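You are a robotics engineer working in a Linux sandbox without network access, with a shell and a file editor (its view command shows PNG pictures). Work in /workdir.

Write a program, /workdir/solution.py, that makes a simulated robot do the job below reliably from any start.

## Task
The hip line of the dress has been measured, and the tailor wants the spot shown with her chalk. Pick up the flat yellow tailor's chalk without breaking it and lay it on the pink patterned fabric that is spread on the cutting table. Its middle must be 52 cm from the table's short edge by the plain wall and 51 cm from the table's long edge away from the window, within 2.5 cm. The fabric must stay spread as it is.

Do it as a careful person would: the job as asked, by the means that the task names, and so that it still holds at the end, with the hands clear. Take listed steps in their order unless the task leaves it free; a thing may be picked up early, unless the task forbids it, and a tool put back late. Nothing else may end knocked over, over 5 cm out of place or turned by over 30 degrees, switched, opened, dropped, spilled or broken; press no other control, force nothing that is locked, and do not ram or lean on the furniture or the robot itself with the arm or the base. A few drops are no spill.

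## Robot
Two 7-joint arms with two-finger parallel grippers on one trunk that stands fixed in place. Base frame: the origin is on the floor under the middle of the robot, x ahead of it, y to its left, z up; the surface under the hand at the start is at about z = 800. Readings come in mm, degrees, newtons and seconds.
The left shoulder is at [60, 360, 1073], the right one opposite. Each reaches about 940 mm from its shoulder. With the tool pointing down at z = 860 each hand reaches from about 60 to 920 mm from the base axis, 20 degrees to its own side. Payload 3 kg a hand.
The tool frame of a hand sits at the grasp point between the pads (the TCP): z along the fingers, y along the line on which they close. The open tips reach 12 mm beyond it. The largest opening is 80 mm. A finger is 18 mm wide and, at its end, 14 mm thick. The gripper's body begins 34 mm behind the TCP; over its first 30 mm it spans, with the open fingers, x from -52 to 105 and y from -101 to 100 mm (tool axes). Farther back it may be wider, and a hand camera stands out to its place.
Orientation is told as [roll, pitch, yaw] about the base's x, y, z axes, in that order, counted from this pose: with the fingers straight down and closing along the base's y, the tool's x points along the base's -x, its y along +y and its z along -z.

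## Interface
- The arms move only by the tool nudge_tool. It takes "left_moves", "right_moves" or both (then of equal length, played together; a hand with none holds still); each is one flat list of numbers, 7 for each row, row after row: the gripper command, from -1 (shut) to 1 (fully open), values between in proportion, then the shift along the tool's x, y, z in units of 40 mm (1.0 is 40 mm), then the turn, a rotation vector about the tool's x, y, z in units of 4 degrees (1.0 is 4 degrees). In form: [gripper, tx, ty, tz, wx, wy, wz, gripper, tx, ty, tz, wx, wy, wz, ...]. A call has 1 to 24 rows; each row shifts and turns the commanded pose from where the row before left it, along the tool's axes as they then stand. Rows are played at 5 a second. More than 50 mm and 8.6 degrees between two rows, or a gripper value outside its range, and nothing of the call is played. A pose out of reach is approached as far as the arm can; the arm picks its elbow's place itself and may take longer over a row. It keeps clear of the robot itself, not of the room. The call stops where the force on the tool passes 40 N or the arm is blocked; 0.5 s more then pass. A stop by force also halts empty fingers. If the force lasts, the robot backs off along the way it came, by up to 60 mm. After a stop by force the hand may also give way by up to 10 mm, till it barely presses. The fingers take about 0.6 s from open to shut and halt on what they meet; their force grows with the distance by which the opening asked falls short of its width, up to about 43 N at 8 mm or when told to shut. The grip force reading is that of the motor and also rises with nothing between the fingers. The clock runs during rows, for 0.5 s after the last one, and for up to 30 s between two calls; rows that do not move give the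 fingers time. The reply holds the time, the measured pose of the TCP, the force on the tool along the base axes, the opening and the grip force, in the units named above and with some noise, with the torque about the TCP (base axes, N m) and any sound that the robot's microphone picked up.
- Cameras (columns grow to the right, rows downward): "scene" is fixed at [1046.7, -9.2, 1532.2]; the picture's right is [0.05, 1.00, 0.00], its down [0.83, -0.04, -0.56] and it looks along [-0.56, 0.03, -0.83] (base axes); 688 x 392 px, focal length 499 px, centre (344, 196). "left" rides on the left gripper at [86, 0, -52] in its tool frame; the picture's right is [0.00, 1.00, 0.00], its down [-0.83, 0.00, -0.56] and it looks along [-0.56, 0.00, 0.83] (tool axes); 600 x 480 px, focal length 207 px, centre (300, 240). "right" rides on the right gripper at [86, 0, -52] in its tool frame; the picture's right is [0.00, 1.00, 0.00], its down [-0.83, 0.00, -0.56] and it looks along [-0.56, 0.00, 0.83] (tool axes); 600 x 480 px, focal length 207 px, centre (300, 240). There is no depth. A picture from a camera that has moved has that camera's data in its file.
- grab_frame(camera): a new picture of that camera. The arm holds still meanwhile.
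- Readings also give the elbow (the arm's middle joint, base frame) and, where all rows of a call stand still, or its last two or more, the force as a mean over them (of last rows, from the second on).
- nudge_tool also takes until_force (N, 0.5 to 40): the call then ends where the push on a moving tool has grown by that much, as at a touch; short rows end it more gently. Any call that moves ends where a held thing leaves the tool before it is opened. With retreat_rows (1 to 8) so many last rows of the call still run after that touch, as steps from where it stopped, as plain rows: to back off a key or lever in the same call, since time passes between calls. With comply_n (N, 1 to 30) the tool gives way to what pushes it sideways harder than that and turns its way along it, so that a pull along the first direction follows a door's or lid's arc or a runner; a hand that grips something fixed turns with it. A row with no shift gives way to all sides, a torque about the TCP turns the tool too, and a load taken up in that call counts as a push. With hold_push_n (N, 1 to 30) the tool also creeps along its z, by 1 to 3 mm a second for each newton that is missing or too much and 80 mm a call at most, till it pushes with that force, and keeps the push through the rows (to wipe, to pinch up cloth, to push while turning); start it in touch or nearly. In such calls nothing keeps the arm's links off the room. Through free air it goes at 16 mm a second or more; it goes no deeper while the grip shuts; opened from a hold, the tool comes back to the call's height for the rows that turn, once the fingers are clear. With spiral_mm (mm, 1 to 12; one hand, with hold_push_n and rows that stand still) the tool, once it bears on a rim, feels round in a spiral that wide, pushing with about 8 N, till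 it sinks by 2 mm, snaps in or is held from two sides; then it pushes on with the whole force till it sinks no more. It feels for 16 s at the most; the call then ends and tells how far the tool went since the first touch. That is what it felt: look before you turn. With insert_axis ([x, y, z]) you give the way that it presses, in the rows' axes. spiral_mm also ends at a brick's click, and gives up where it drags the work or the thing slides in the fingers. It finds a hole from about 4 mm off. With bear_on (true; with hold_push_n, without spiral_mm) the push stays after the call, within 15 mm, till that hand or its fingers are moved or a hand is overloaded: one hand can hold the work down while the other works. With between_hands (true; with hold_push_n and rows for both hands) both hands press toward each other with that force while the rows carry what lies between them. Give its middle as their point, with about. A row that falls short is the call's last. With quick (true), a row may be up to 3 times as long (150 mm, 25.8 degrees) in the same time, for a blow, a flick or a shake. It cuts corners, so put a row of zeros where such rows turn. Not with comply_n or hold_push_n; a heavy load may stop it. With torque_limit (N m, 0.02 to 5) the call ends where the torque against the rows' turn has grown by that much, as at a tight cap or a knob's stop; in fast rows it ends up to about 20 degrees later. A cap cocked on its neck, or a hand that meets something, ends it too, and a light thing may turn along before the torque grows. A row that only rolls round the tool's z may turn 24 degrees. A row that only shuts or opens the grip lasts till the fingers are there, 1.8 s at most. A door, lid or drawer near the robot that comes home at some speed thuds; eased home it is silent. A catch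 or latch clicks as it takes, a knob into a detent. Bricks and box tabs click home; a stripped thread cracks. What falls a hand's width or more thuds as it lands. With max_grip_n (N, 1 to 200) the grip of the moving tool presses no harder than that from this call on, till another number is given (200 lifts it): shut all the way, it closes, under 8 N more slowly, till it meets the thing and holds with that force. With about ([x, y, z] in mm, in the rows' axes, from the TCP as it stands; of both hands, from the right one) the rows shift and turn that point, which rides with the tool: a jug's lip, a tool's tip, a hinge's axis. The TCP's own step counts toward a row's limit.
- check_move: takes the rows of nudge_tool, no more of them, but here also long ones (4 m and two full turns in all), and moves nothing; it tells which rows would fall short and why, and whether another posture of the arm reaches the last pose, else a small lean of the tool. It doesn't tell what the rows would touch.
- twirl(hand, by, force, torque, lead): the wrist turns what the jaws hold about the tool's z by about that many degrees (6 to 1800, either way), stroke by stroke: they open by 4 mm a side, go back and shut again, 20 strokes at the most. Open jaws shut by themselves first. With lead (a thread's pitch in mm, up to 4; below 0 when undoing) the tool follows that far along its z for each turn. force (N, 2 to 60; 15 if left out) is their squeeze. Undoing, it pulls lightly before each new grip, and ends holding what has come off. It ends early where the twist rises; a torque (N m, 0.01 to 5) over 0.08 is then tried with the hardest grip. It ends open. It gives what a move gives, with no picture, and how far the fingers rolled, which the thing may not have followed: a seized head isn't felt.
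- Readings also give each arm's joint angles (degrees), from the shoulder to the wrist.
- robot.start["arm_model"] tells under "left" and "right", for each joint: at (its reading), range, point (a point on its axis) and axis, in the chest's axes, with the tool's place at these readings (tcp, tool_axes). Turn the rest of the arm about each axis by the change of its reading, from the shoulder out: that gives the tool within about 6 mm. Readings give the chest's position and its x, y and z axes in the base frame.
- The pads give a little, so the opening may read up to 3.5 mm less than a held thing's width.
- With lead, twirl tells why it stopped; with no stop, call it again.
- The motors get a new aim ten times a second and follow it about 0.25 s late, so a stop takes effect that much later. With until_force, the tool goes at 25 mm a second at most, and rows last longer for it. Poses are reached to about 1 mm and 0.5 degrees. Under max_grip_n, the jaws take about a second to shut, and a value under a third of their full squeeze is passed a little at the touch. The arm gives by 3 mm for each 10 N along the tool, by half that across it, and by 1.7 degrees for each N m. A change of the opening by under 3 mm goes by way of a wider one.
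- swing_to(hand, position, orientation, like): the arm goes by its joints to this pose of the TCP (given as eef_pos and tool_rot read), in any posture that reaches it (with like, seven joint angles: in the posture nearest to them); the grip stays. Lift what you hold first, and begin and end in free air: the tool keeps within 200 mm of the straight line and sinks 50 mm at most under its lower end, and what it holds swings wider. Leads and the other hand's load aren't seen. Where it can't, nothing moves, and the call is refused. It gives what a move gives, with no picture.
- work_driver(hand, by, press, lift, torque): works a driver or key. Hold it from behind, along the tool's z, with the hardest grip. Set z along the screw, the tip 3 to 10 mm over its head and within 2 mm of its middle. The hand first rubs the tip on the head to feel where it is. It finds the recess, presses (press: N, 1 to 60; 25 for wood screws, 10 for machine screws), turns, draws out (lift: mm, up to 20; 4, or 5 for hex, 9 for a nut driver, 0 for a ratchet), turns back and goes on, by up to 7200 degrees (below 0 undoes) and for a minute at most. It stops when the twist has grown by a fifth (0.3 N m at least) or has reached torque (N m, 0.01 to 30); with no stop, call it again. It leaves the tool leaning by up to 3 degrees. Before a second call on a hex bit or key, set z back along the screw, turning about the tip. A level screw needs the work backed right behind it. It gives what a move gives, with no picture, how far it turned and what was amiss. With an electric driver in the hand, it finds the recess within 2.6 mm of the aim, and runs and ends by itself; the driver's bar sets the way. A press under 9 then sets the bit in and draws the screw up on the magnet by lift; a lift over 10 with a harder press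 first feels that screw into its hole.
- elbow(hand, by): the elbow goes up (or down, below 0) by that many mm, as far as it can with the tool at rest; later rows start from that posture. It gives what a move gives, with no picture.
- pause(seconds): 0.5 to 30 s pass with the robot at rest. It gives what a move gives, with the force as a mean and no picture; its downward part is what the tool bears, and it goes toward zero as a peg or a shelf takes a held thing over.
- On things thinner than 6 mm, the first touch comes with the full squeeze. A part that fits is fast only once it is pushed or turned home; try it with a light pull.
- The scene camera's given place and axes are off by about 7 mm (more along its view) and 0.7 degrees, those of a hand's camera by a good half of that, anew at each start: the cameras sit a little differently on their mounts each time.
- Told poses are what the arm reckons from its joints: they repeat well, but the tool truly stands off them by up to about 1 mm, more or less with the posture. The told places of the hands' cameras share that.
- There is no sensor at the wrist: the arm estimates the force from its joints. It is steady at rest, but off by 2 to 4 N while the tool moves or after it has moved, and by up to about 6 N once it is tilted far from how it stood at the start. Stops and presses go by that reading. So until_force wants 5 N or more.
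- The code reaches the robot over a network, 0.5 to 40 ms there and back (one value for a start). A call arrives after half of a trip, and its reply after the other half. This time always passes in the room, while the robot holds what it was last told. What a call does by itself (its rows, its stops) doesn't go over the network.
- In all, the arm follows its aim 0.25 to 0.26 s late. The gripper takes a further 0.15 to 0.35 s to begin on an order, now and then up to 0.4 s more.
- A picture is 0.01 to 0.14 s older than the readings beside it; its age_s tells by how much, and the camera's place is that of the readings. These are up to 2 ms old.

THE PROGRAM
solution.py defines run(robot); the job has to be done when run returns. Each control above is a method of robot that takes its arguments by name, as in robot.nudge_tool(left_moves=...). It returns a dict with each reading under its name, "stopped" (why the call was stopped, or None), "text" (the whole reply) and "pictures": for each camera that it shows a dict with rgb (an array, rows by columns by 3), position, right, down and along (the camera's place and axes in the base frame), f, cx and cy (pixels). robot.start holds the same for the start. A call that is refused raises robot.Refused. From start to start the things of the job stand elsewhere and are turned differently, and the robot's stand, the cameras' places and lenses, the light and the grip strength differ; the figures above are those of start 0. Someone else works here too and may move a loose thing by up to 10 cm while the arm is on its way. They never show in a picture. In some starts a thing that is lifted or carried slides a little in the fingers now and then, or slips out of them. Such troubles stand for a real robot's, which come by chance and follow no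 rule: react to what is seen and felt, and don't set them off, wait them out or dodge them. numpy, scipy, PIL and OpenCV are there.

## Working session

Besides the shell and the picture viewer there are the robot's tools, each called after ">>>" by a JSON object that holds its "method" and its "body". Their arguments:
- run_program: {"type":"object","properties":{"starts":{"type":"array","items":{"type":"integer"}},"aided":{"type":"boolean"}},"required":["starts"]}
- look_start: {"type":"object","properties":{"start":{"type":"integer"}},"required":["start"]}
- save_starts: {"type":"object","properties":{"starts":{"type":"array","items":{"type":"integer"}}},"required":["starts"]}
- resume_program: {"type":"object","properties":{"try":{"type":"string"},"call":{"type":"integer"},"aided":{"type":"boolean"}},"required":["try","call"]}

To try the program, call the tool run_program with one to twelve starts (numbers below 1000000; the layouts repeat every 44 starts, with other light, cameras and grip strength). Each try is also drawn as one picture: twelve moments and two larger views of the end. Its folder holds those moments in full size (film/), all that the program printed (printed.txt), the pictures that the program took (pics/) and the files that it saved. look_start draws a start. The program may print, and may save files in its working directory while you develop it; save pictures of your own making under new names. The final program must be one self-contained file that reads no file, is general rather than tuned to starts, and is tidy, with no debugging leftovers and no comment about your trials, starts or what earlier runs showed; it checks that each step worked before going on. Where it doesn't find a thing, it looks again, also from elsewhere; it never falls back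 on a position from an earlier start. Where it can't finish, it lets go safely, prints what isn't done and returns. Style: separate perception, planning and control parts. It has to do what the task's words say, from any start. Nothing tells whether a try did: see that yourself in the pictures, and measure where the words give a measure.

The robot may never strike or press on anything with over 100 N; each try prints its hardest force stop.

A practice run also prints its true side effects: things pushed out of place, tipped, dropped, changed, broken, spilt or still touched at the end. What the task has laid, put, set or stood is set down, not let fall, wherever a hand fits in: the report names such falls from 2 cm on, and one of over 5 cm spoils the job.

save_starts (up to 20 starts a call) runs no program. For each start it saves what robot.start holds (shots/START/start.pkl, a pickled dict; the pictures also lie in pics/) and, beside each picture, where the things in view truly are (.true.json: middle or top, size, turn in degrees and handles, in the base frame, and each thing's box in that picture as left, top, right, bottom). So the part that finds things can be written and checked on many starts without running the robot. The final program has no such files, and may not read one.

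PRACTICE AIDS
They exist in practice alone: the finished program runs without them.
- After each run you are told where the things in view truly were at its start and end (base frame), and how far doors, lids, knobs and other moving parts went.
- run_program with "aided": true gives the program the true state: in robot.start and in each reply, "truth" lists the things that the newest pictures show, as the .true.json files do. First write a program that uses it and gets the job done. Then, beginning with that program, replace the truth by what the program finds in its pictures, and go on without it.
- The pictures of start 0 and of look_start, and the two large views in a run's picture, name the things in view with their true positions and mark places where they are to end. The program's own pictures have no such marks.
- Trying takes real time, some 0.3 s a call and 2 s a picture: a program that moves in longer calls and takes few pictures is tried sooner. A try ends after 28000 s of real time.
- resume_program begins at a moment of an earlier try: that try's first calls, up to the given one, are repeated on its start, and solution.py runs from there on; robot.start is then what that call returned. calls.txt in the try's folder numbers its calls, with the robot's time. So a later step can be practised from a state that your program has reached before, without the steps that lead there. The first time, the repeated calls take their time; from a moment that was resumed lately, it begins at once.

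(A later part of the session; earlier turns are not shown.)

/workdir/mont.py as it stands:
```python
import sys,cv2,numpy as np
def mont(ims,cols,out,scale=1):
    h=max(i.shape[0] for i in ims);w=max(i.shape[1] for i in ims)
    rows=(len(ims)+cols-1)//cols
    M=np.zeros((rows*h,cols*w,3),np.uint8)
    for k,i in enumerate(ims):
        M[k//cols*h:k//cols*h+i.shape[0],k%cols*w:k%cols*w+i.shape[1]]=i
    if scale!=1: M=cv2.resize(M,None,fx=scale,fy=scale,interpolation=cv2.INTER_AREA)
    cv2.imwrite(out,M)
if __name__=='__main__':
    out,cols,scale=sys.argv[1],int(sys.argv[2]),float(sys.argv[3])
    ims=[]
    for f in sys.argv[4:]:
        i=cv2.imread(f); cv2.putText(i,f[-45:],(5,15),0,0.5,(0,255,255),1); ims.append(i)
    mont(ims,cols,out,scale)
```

View /workdir/pics/m1.png

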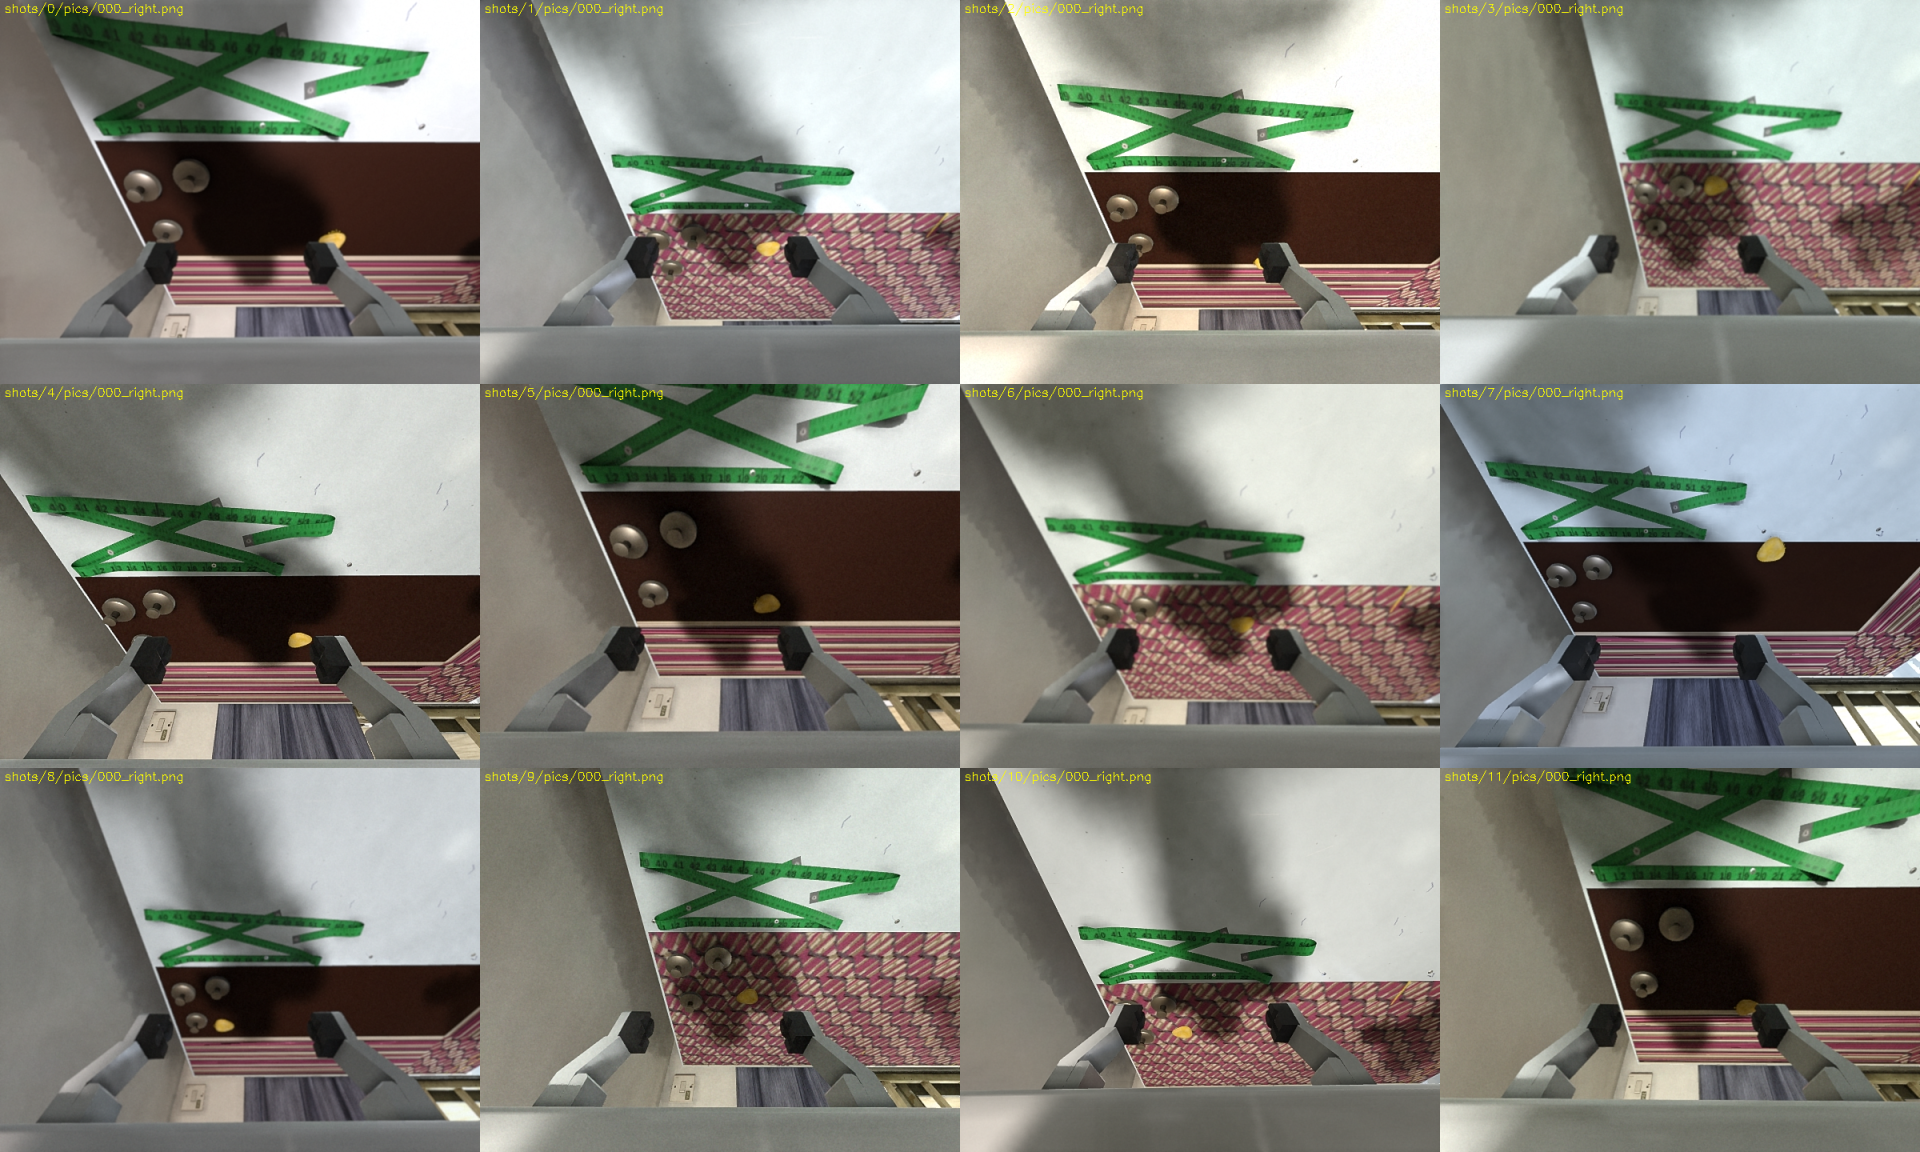

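View /workdir/pics/m2.png

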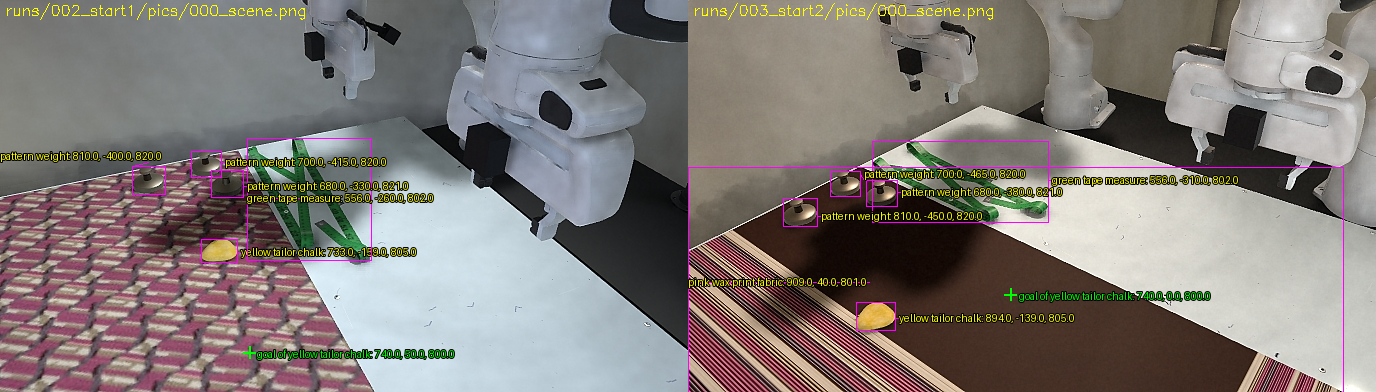

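```bash
cd /workdir; cat > common.py <<'E'
import json,pickle,glob,os,numpy as np,cv2
from scipy.spatial.transform import Rotation as Rot
from mont import mont
R0=np.diag([-1.,1,-1])
def toolR(rpy): return Rot.from_euler('xyz',rpy,degrees=True).as_matrix()@R0
def load(s):
    d=pickle.load(open(f'shots/{s}/start.pkl','rb'))
    T={}
    for c in ['scene','left','right']:
        for t in json.load(open(f'shots/{s}/pics/000_{c}.true.json'))['things']:
            T[t['name']]=t
    return d,T
def proj(p,P):
    D=np.asarray(P,float)-p['position']; z=D@p['along']
    return np.stack([p['cx']+p['f']*(D@p['right'])/z,p['cy']+p['f']*(D@p['down'])/z],-1),z
def top(p,x0,x1,y0,y1,mm=1,z=800):
    X,Y=np.meshgrid(np.arange(x0,x1,mm),np.arange(y0,y1,mm),indexing='ij')
    uv,d=proj(p,np.stack([X,Y,np.full_like(X,z,dtype=float)],-1)); uv[d<=0]=-100
    return cv2.remap(np.ascontiguousarray(p['rgb'][...,::-1]),(uv[...,0]-.5).astype('f4'),(uv[...,1]-.5).astype('f4'),cv2.INTER_LINEAR)
E
python3 -c "
from common import *
np.set_printoptions(precision=3,suppress=True)
ims=[]
for s in range(20):
    d,T=load(s)
    for h in ['right','left']:
        p=d['pictures'][h];R=toolR(d[h+'_tool_rot'])
        print(s,h,(R.T@(p['position']-d[h+'_eef_pos'])).round(1),R.T@p['along'],R.T@p['right'],end=' | ')
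    print()
    if s<12: ims.append(top(d['pictures']['scene'],100,1100,-650,450,2.5))
mont(ims,4,'pics/m1.png')
"
```

```text
0 right [ 85.8   0.1 -52.6] [-0.562  0.     0.827] [ 0.  1. -0.] | 0 left [ 85.1  -0.6 -51.8] [-0.562  0.     0.827] [-0.     1.    -0.001] | 
1 right [ 86.8   0.7 -52.9] [-0.561 -0.001  0.828] [-0.  1.  0.] | 1 left [ 86.    1.6 -51.6] [-0.562 -0.     0.827] [0.    1.    0.001] | 
2 right [ 87.1  -0.2 -52.4] [-0.562 -0.     0.827] [0.    1.    0.001] | 2 left [ 87.3   0.7 -51.6] [-0.563 -0.001  0.827] [0.001 1.    0.001] | 
3 right [ 85.9  -0.2 -52.3] [-0.562 -0.001  0.827] [-0.     1.     0.001] | 3 left [ 86.4  -1.2 -51.8] [-0.562  0.     0.827] [0. 1. 0.] | 
4 right [ 87.    0.2 -52.7] [-0.561 -0.     0.828] [0.001 1.    0.001] | 4 left [ 87.    0.9 -51.6] [-0.562  0.001  0.827] [0.001 1.    0.   ] | 
5 right [ 86.3   0.8 -52.6] [-0.562 -0.     0.827] [-0.  1.  0.] | 5 left [ 85.3   0.6 -51.7] [-0.562 -0.001  0.827] [0.    1.    0.001] | 
6 right [ 85.7   0.3 -52.7] [-0.562  0.001  0.827] [-0.001  1.    -0.002] | 6 left [ 85.6  -0.6 -51.3] [-0.563  0.001  0.827] [-0.001  1.    -0.002] | 
7 right [ 85.5  -0.4 -52.6] [-0.563  0.002  0.827] [ 0.003  1.    -0.001] | 7 left [ 86.5  -1.5 -51.8] [-0.563  0.003  0.827] [ 0.003  1.    -0.002] | 
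8 right [ 86.7  -0.4 -52.4] [-0.562 -0.001  0.827] [0.    1.    0.001] | 8 left [ 87.4   0.1 -52. ] [-0.561 -0.001  0.828] [-0.     1.     0.001] | 
9 right [ 86.7   0.2 -52.2] [-0.563 -0.001  0.826] [0.    1.    0.001] | 9 left [ 85.9   0.8 -51.9] [-0.562 -0.001  0.827] [-0.001  1.     0.001] | 
10 right [ 85.5  -0.1 -52.8] [-0.563  0.001  0.826] [-0.001  1.    -0.002] | 10 left [ 85.5  -1.3 -51.9] [-0.562  0.001  0.827] [ 0.     1.    -0.001] | 
11 right [ 87.2   0.3 -52.3] [-0.563  0.001  0.826] [-0.     1.    -0.001] | 11 left [ 85.1   0.3 -51.6] [-0.563 -0.     0.826] [-0.  1.  0.] | 
12 right [ 86.9   0.2 -52.7] [-0.564 -0.001  0.826] [-0.001  1.     0.   ] | 12 left [ 87.    1.  -51.9] [-0.563 -0.001  0.826] [-0.001  1.    -0.   ] | 
13 right [ 86.1   0.6 -52.5] [-0.561 -0.001  0.828] [0.    1.    0.001] | 13 left [ 85.4   0.3 -51.9] [-0.561 -0.     0.828] [0.001 1.    0.001] | 
14 right [ 86.   -0.4 -52.6] [-0.562  0.002  0.827] [ 0.001  1.    -0.001] | 14 left [ 86.4  -1.3 -51.4] [-0.562  0.002  0.827] [ 0.001  1.    -0.002] | 
15 right [ 87.    0.2 -52.9] [-0.562  0.001  0.827] [ 0.001  1.    -0.001] | 15 left [ 86.8   1.4 -51.8] [-0.563  0.002  0.827] [ 0.002  1.    -0.001] | 
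16 right [ 86.9  -0.1 -52.7] [-0.562 -0.001  0.827] [-0.002  1.     0.   ] | 16 left [ 87.2   0.4 -51.8] [-0.562 -0.001  0.827] [-0.001  1.     0.001] | 
17 right [ 86.9   0.5 -52.4] [-0.562  0.     0.827] [ 0.     1.    -0.001] | 17 left [ 86.8   1.2 -51.8] [-0.562  0.001  0.827] [ 0.  1. -0.] | 
18 right [ 86.9   0.  -52.3] [-0.562 -0.001  0.827] [-0.     1.     0.001] | 18 left [ 87.1   0.9 -52. ] [-0.562 -0.001  0.827] [-0.     1.     0.001] | 
19 right [ 86.8  -0.6 -52.7] [-0.562  0.001  0.827] [-0.     1.    -0.001] | 19 left [ 87.8   0.  -51.7] [-0.561  0.001  0.828] [-0.001  1.    -0.001] | 
```

View /workdir/pics/m1.png

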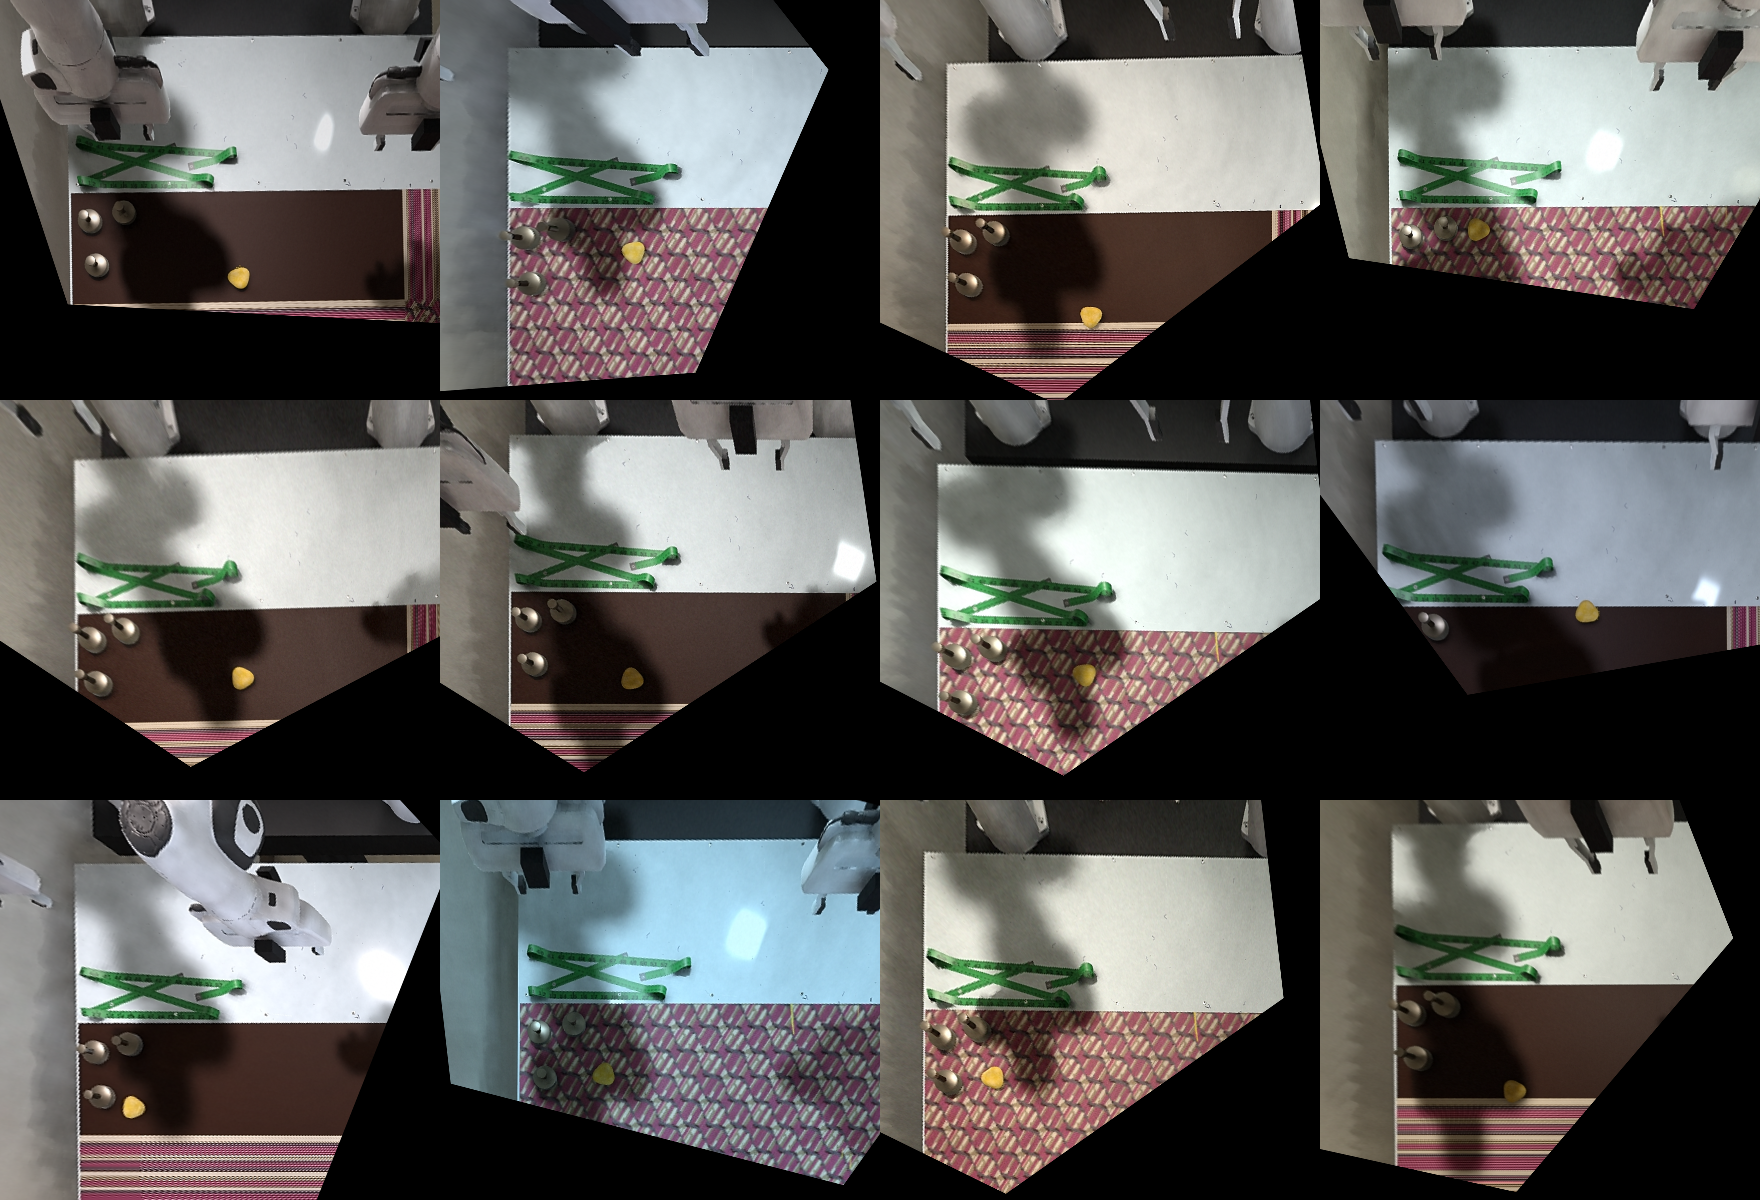

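```bash
cd /workdir; cat > explib.py <<'E'
import numpy as np, pickle
from scipy.spatial.transform import Rotation as Rot
R0=np.diag([-1.,1,-1])
def toolR(rpy): return Rot.from_euler('xyz',rpy,degrees=True).as_matrix()@R0
class Arm:
    def __init__(s,robot,h):
        s.r=robot;s.h=h;s.last=robot.start;s.g=1.0;s.log=[]
    @property
    def p(s): return np.array(s.last[s.h+'_eef_pos'])
    @property
    def R(s): return toolR(s.last[s.h+'_tool_rot'])
    def rows(s,p,R,step=30,ang=7):
        p=np.array(p,float);R1=s.R;d=p-s.p
        w=Rot.from_matrix(R1.T@R).as_rotvec()
        n=int(max(1,np.ceil(np.linalg.norm(d)/step),np.ceil(np.degrees(np.linalg.norm(w))/ang)))
        out=[]
        for i in range(n):
            Ri=R1@Rot.from_rotvec(w*i/n).as_matrix()
            out.append([s.g,*(Ri.T@d/n/40),*(np.degrees(w)/n/4)])
        return out
    def play(s,rows,**k):
        for i in range(0,len(rows),24):
            s.last=s.r.nudge_tool(**{s.h+'_moves':[float(x) for r in rows[i:i+24] for x in r]},**k)
            if s.last['stopped']: break
        L=s.last
        print(L['t'],s.p,L[s.h+'_tool_rot'],'F',L[s.h+'_wrist_force'],'w',L[s.h+'_width'],L[s.h+'_grip_force'],L['stopped'],list(L['pictures']),L[s.h+'_joint angles'])
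    def go(s,p,R=None,step=30,**k):
        print('go',np.round(p,1),end=' -> ')
        s.play(s.rows(p,s.R if R is None else R,step),**k)
    def grip(s,g,n=4,**k):
        s.g=g;s.play([[g,0,0,0,0,0,0]]*n,**k)
    def pic(s,tag,cam=None):
        r=s.r.grab_frame(camera=cam or s.h); s.log.append((tag,r)); pickle.dump(s.log,open('log.pkl','wb')); return r
E
cat explib.py > solution.py; cat >> solution.py <<'E'
def run(robot):
    a=Arm(robot,'right')
    ch=[t for t in robot.start['truth'] if 'chalk' in t['name']][0]
    a.go([400,-250,1020],toolR([0,0,0])); print(a.last['text']); a.pic('s1')
    a.go([400,-120,1020],toolR([0,0,0])); print(a.pic('s2')['text'])
    a.go([560,-200,950],toolR([0,0,0])); a.pic('s3')
    a.go([560,-200,950],toolR([0,0,-90])); a.pic('s4'); a.pic('s4','scene')
    c=np.array(ch['centre'])
    a.go([c[0],c[1],900],toolR([0,0,0])); r=a.pic('h1')
    ch=[t for t in r['truth'] if 'chalk' in t['name']][0];c=np.array(ch['centre']);print(ch)
    a.go([c[0]+50,c[1],850],toolR([0,0,0])); r=a.pic('h2')
    a.go([c[0]-70,c[1],830],toolR([0,0,0])); r=a.pic('h3'); a.pic('h3','scene')
    a.go([c[0],c[1],830],toolR([0,0,0])); r=a.pic('h4')
    a.go([c[0],c[1],806],toolR([0,0,0]),step=1.2,until_force=5); print(a.last['text']); r=a.pic('t')
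    print(robot.pause(seconds=0.5)['text'])
    a.go(a.p+[0,0,1.5]); print(robot.pause(seconds=0.5)['text'])
    a.grip(-1,n=8,max_grip_n=6); print(a.last['text']); r=a.pic('g');print(r['truth'][0])
    a.go(a.p+[0,0,40],step=8); r=a.pic('l');print(r['truth'][0]); a.pic('l','scene')
    a.go(a.p+[0,100,0],step=15); r=a.pic('l');print(r['truth'][0])
    a.go(a.p+[0,0,-30],step=8)
    a.go(a.p+[0,0,-20],step=1.2,until_force=5); r=a.pic('l');print(r['truth'][0])
    a.go(a.p+[0,0,1.5])
    a.grip(1)
    a.go(a.p+[0,0,80],step=15); r=a.pic('e');print(r['truth'][0])
E
```

```text
(no output)
```

>>> {"method": "run_program", "body": {"starts": [1], "aided": true}}

```text
start 1: the program ran to its end; ended at 38 s after 37 calls; force stops 0; side effects: none; picture: runs/004_start1/film.png
truly, at the start (base frame, mm): yellow tailor chalk middle [733.0, -159.0, 805.0], turned -107.0 degrees; cutting table top [835.0, 218.0, 800.0], turned -90.0 degrees; green tape measure middle [556.0, -260.0, 802.0], its own corners [[517.0, -197.0, 800.0], [571.0, -169.0, 800.0], [553.0, -173.0, 800.0], [499.0, -204.0, 800.0]], 97% lying open; pattern weight middle [680.0, -330.0, 821.0], turned -90.0 degrees; pattern weight middle [700.0, -415.0, 820.0], turned -90.0 degrees; pattern weight middle [810.0, -400.0, 820.0], turned -90.0 degrees
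truly, at the end (base frame, mm): yellow tailor chalk middle [734.0, -62.0, 805.0], turned -106.0 degrees; cutting table top [835.0, 218.0, 800.0], turned -90.0 degrees; pink wax print fabric middle [909.0, 89.0, 801.0], its own corners [[1187.0, -466.0, 800.0], [1186.0, 645.0, 800.0], [1183.0, 645.0, 801.0], [1184.0, -466.0, 801.0]], 50% lying open; green tape measure middle [556.0, -260.0, 802.0], its own corners [[517.0, -197.0, 800.0], [571.0, -169.0, 800.0], [553.0, -173.0, 800.0], [499.0, -204.0, 800.0]], 97% lying open; pattern weight middle [680.0, -330.0, 821.0], turned -90.0 degrees; pattern weight middle [810.0, -400.0, 820.0], turned -90.0 degrees; pattern weight middle [700.0, -415.0, 820.0], turned -90.0 degrees
es: [15.6, -12.4, 6.3, 135.4, 1.7, 57.1, 20.9]
left_elbow: [69.0, 347.9, 1398.8]
right_eef_pos: [732.6, -158.6, 815.6]
right_tool_rot: [0.0, 0.1, -0.1]
right_wrist_force: [0.1, 0.9, -0.7]
right_mean force: [0.62, 0.83, -0.56]
right_ft_torque: [-0.07, 0.05, -0.1]
right_width: 52.5
right_grip_force: 7.6
right_joint angles: [4.8, 46.9, 14.2, 88.7, -14.3, 46.3, 24.8]
right_elbow: [342.9, -316.1, 1230.9]
right joints allow a turn about the tool's z of: [120.0, -250.0]
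chest position: [0.0, 0.0, 1072.9]
chest axes: [[1.0, 0.0, 0.0], [0.0, 1.0, 0.0], [0.0, 0.0, 1.0]]
{'name': 'yellow tailor chalk', 'centre': [734.0, -160.0, 805.0], 'size': [53.0, 55.0, 8.0], 'yaw': -106.0, 'tilt': 0, 'foot_top_z': [801.0, 809.0]}
go [ 732.6 -158.6  855.6] -> 27.1 [ 732.9 -159.1  855.5] [0.0, 0.1, -0.1] F [-1.0, 0.4, 1.2] w 52.5 8.4 None [] [4.3, 42.8, 14.9, 89.4, -13.2, 49.6, 24.2]
{'name': 'yellow tailor chalk', 'centre': [734.0, -161.0, 845.0], 'size': [53.0, 55.0, 8.0], 'yaw': -106.0, 'tilt': 0, 'foot_top_z': [841.0, 849.0]}
go [732.9 -59.1 855.5] -> 29.1 [733.  -59.  855.6] [-0.1, 0.1, -0.2] F [-0.6, 1.2, 0.9] w 52.5 7.9 None [] [13.2, 49.3, 14.8, 77.5, -13.7, 55.0, 31.1]
{'name': 'yellow tailor chalk', 'centre': [734.0, -61.0, 845.0], 'size': [53.0, 55.0, 8.0], 'yaw': -106.0, 'tilt': 0, 'foot_top_z': [841.0, 849.0]}
go [733.  -59.  825.6] -> 30.5 [732.8 -58.2 826.1] [0.0, 0.1, -0.1] F [0.1, 0.1, 0.3] w 52.5 8.0 None [] [13.7, 52.2, 14.2, 77.0, -14.0, 52.6, 31.3]
go [732.8 -58.2 806.1] -> 33.5 [733.5 -58.8 815.5] [0.0, 0.1, -0.1] F [-0.1, -0.5, 2.7] w 52.5 7.9 stopped in row 13 (right hand): the force on the tool changed by as much as was asked; the commanded pose now lies on the row's line, as far along as the tool got [] [13.8, 53.3, 13.9, 76.7, -14.1, 51.9, 31.2]
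{'name': 'yellow tailor chalk', 'centre': [734.0, -61.0, 805.0], 'size': [53.0, 55.0, 8.0], 'yaw': -106.0, 'tilt': 1, 'foot_top_z': [801.0, 810.0]}
go [733.5 -58.8 817. ] -> 34.3 [733.3 -59.  815.4] [0.0, 0.2, -0.1] F [-0.2, -0.5, 1.7] w 52.5 7.8 None [] [13.8, 53.3, 13.9, 76.7, -14.1, 51.9, 31.2]
36.1 [733.  -58.8 816.3] [0.2, 0.0, -0.1] F [-0.3, -0.8, -0.1] w 79.5 0.0 None [] [13.7, 53.1, 14.0, 77.0, -14.0, 51.5, 31.2]
go [733.  -58.8 896.3] -> 37.8 [733.  -58.9 895.9] [0.2, 0.1, -0.1] F [-0.9, 0.2, 0.2] w 79.5 0.0 None [] [13.1, 45.7, 15.0, 77.7, -12.3, 58.2, 30.3]
{'name': 'yellow tailor chalk', 'centre': [734.0, -62.0, 805.0], 'size': [53.0, 55.0, 8.0], 'yaw': -106.0, 'tilt': 1, 'foot_top_z': [801.0, 809.0]}
```

```bash
cd /workdir; ls runs/004_start1 runs/004_start1/pics; grep -v -E "^(left_|chest)" runs/004_start1/printed.txt | cut -c1-250 | head -70; python3 mont.py pics/m1.png 4 0.7 $(ls runs/004_start1/pics/*.png | tail -n +4)
```

```text
runs/004_start1:
calls.txt
film
film.png
log.pkl
pics
printed.txt
solution.py

runs/004_start1/pics:
000_left.json
000_left.png
000_right.json
000_right.png
000_scene.json
000_scene.png
002_right.json
002_right.png
004_right.json
004_right.png
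006_right.json
006_right.png
009_right.json
009_right.png
010_scene.json
010_scene.png
012_right.json
012_right.png
014_right.json
014_right.png
017_right.json
017_right.png
018_scene.json
018_scene.png
020_right.json
020_right.png
022_right.json
022_right.png
029_right.json
029_right.png
031_right.json
031_right.png
032_scene.json
032_scene.png
034_right.json
034_right.png
038_right.json
038_right.png
042_right.json
042_right.png
go [ 400 -250 1020] -> 1.2 [ 400.  -249.8 1019.9] [0.0, -0.2, 0.0] F [0.3, -0.5, 1.8] w 79.9 0.1 None [] [10.0, -31.0, 8.1, 156.9, 5.1, 53.7, 14.0]
t: 1.2
right_eef_pos: [400.0, -249.8, 1019.9]
right_tool_rot: [0.0, -0.2, 0.0]
right_wrist_force: [0.3, -0.5, 1.8]
right_ft_torque: [0.15, -0.08, 0.03]
right_width: 79.9
right_grip_force: 0.1
right_joint angles: [10.0, -31.0, 8.1, 156.9, 5.1, 53.7, 14.0]
right_elbow: [-32.9, -365.0, 1386.0]
right joints allow a turn about the tool's z of: [150.0, -270.0]
go [ 400 -120 1020] -> 2.7 [ 399.8 -120.1 1019.5] [-0.1, 0.0, -0.1] F [0.2, 0.6, 1.6] w 79.9 0.1 None [] [15.5, -20.1, 19.5, 147.0, 8.2, 52.4, 29.0]
taken
go [ 560 -200  950] -> 4.7 [ 560.2 -199.8  950. ] [0.0, 0.2, 0.0] F [-1.3, 0.3, -0.2] w 79.9 0.1 None [] [6.1, 5.9, 11.6, 130.7, -1.6, 43.7, 18.9]
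go [ 560 -200  950] -> 7.9 [ 560.  -199.3  949.8] [-0.1, 0.1, -90.1] F [0.2, 0.0, -0.2] w 79.9 0.0 None [] [11.1, 5.8, 6.7, 130.9, -0.8, 43.4, 108.5]
go [ 733. -159.  900.] -> 11.1 [ 732.6 -158.6  900.3] [-0.2, 0.3, 0.6] F [-0.4, 0.6, 0.6] w 79.9 0.0 None [] [4.1, 38.8, 15.5, 89.0, -12.0, 54.2, 22.9]
{'name': 'yellow tailor chalk', 'centre': [733.0, -159.0, 805.0], 'size': [53.0, 55.0, 8.0], 'yaw': -107.0, 'tilt': 0, 'foot_top_z': [801.0, 809.0]}
go [ 783. -159.  850.] -> 12.2 [ 784.  -159.3  851.2] [0.0, -0.1, -0.2] F [-1.1, 0.0, 2.4] w 79.9 0.0 None [] [6.1, 52.5, 13.5, 72.4, -12.8, 56.5, 21.7]
go [ 663. -159.  830.] -> 13.8 [ 662.6 -158.8  829.5] [0.0, -0.4, -0.2] F [1.0, 0.0, 1.1] w 79.9 0.1 None [] [3.5, 35.3, 15.7, 107.8, -14.7, 38.5, 28.1]
go [ 733. -159.  830.] -> 15.0 [ 733.4 -158.9  829.3] [0.0, 0.3, -0.1] F [-1.0, 1.1, 2.2] w 79.9 0.1 None [] [4.5, 45.5, 14.7, 88.8, -14.0, 47.7, 24.5]
go [ 733. -159.  806.] -> 18.6 [ 733.8 -158.2  814.3] [0.0, 0.1, -0.1] F [-1.1, -1.4, 0.6] w 79.9 0.0 stopped in row 15 (right hand): the force on the tool changed by as much as was asked; the commanded pose now lies on the row's line, as far along a
t: 18.6
right_eef_pos: [733.8, -158.2, 814.3]
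right_tool_rot: [0.0, 0.1, -0.1]
right_wrist_force: [-1.1, -1.4, 0.6]
right_ft_torque: [0.31, -0.17, 0.05]
right_width: 79.9
right_grip_force: 0.0
right_joint angles: [4.9, 47.2, 14.2, 88.3, -14.3, 46.4, 24.8]
right_elbow: [343.1, -314.8, 1229.0]
right joints allow a turn about the tool's z of: [120.0, -250.0]
stopped in row 15 (right hand): the force on the tool changed by as much as was asked; the commanded pose now lies on the row's line, as far along as the tool got
t: 19.6
right_eef_pos: [733.8, -158.3, 814.3]
right_tool_rot: [0.0, 0.1, -0.1]
right_wrist_force: [-0.9, -1.4, 0.2]
right_mean force: [-1.07, -1.37, 0.28]
right_ft_torque: [0.31, -0.15, 0.07]
right_width: 79.9
right_grip_force: 0.1
right_joint angles: [4.9, 47.2, 14.2, 88.3, -14.3, 46.4, 24.8]
right_elbow: [343.1, -314.8, 1229.0]
go [ 733.8 -158.2  815.8] -> 20.3 [ 732.7 -158.8  815.7] [0.0, 0.1, -0.1] F [0.2, 0.8, 1.0] w 79.9 0.1 None [] [4.8, 46.9, 14.2, 88.7, -14.3, 46.3, 24.8]
t: 21.4
right_eef_pos: [732.6, -158.6, 815.6]
right_tool_rot: [0.0, 0.1, -0.1]
right_wrist_force: [0.5, 0.7, -0.2]
right_mean force: [0.34, 1.07, 0.16]
right_ft_torque: [-0.09, 0.08, -0.04]
right_width: 79.9
right_grip_force: 0.0
right_joint angles: [4.8, 46.9, 14.2, 88.7, -14.3, 46.3, 24.8]
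right_elbow: [342.9, -316.1, 1230.9]
25.5 [ 732.6 -158.6  815.6] [0.0, 0.1, -0.1] F [0.1, 0.9, -0.7] w 52.5 7.6 None [] [4.8, 46.9, 14.2, 88.7, -14.3, 46.3, 24.8]
t: 25.5
right_eef_pos: [732.6, -158.6, 815.6]
right_tool_rot: [0.0, 0.1, -0.1]
right_wrist_force: [0.1, 0.9, -0.7]
right_mean force: [0.62, 0.83, -0.56]
right_ft_torque: [-0.07, 0.05, -0.1]
right_width: 52.5
right_grip_force: 7.6
right_joint angles: [4.8, 46.9, 14.2, 88.7, -14.3, 46.3, 24.8]
right_elbow: [342.9, -316.1, 1230.9]
right joints allow a turn about the tool's z of: [120.0, -250.0]
{'name': 'yellow tailor chalk', 'centre': [734.0, -160.0, 805.0], 'size': [53.0, 55.0, 8.0], 'yaw': -106.0, 'tilt': 0, 'foot_top_z': [801.0, 809.0]}
go [ 732.6 -158.6  855.6] -> 27.1 [ 732.9 -159.1  855.5] [0.0, 0.1, -0.1] F [-1.0, 0.4, 1.2] w 52.5 8.4 None [] [4.3, 42.8, 14.9, 89.4, -13.2, 49.6, 24.2]
{'name': 'yellow tailor chalk', 'centre': [734.0, -161.0, 845.0], 'size': [53.0, 55.0, 8.0], 'yaw': -106.0, 'tilt': 0, 'foot_top_z': [841.0, 849.0]}
go [732.9 -59.1 855.5] -> 29.1 [733.  -59.  855.6] [-0.1, 0.1, -0.2] F [-0.6, 1.2, 0.9] w 52.5 7.9 None [] [13.2, 49.3, 14.8, 77.5, -13.7, 55.0, 31.1]
{'name': 'yellow tailor chalk', 'centre': [734.0, -61.0, 845.0], 'size': [53.0, 55.0, 8.0], 'yaw': -106.0, 'tilt': 0, 'foot_top_z': [841.0, 849.0]}
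```

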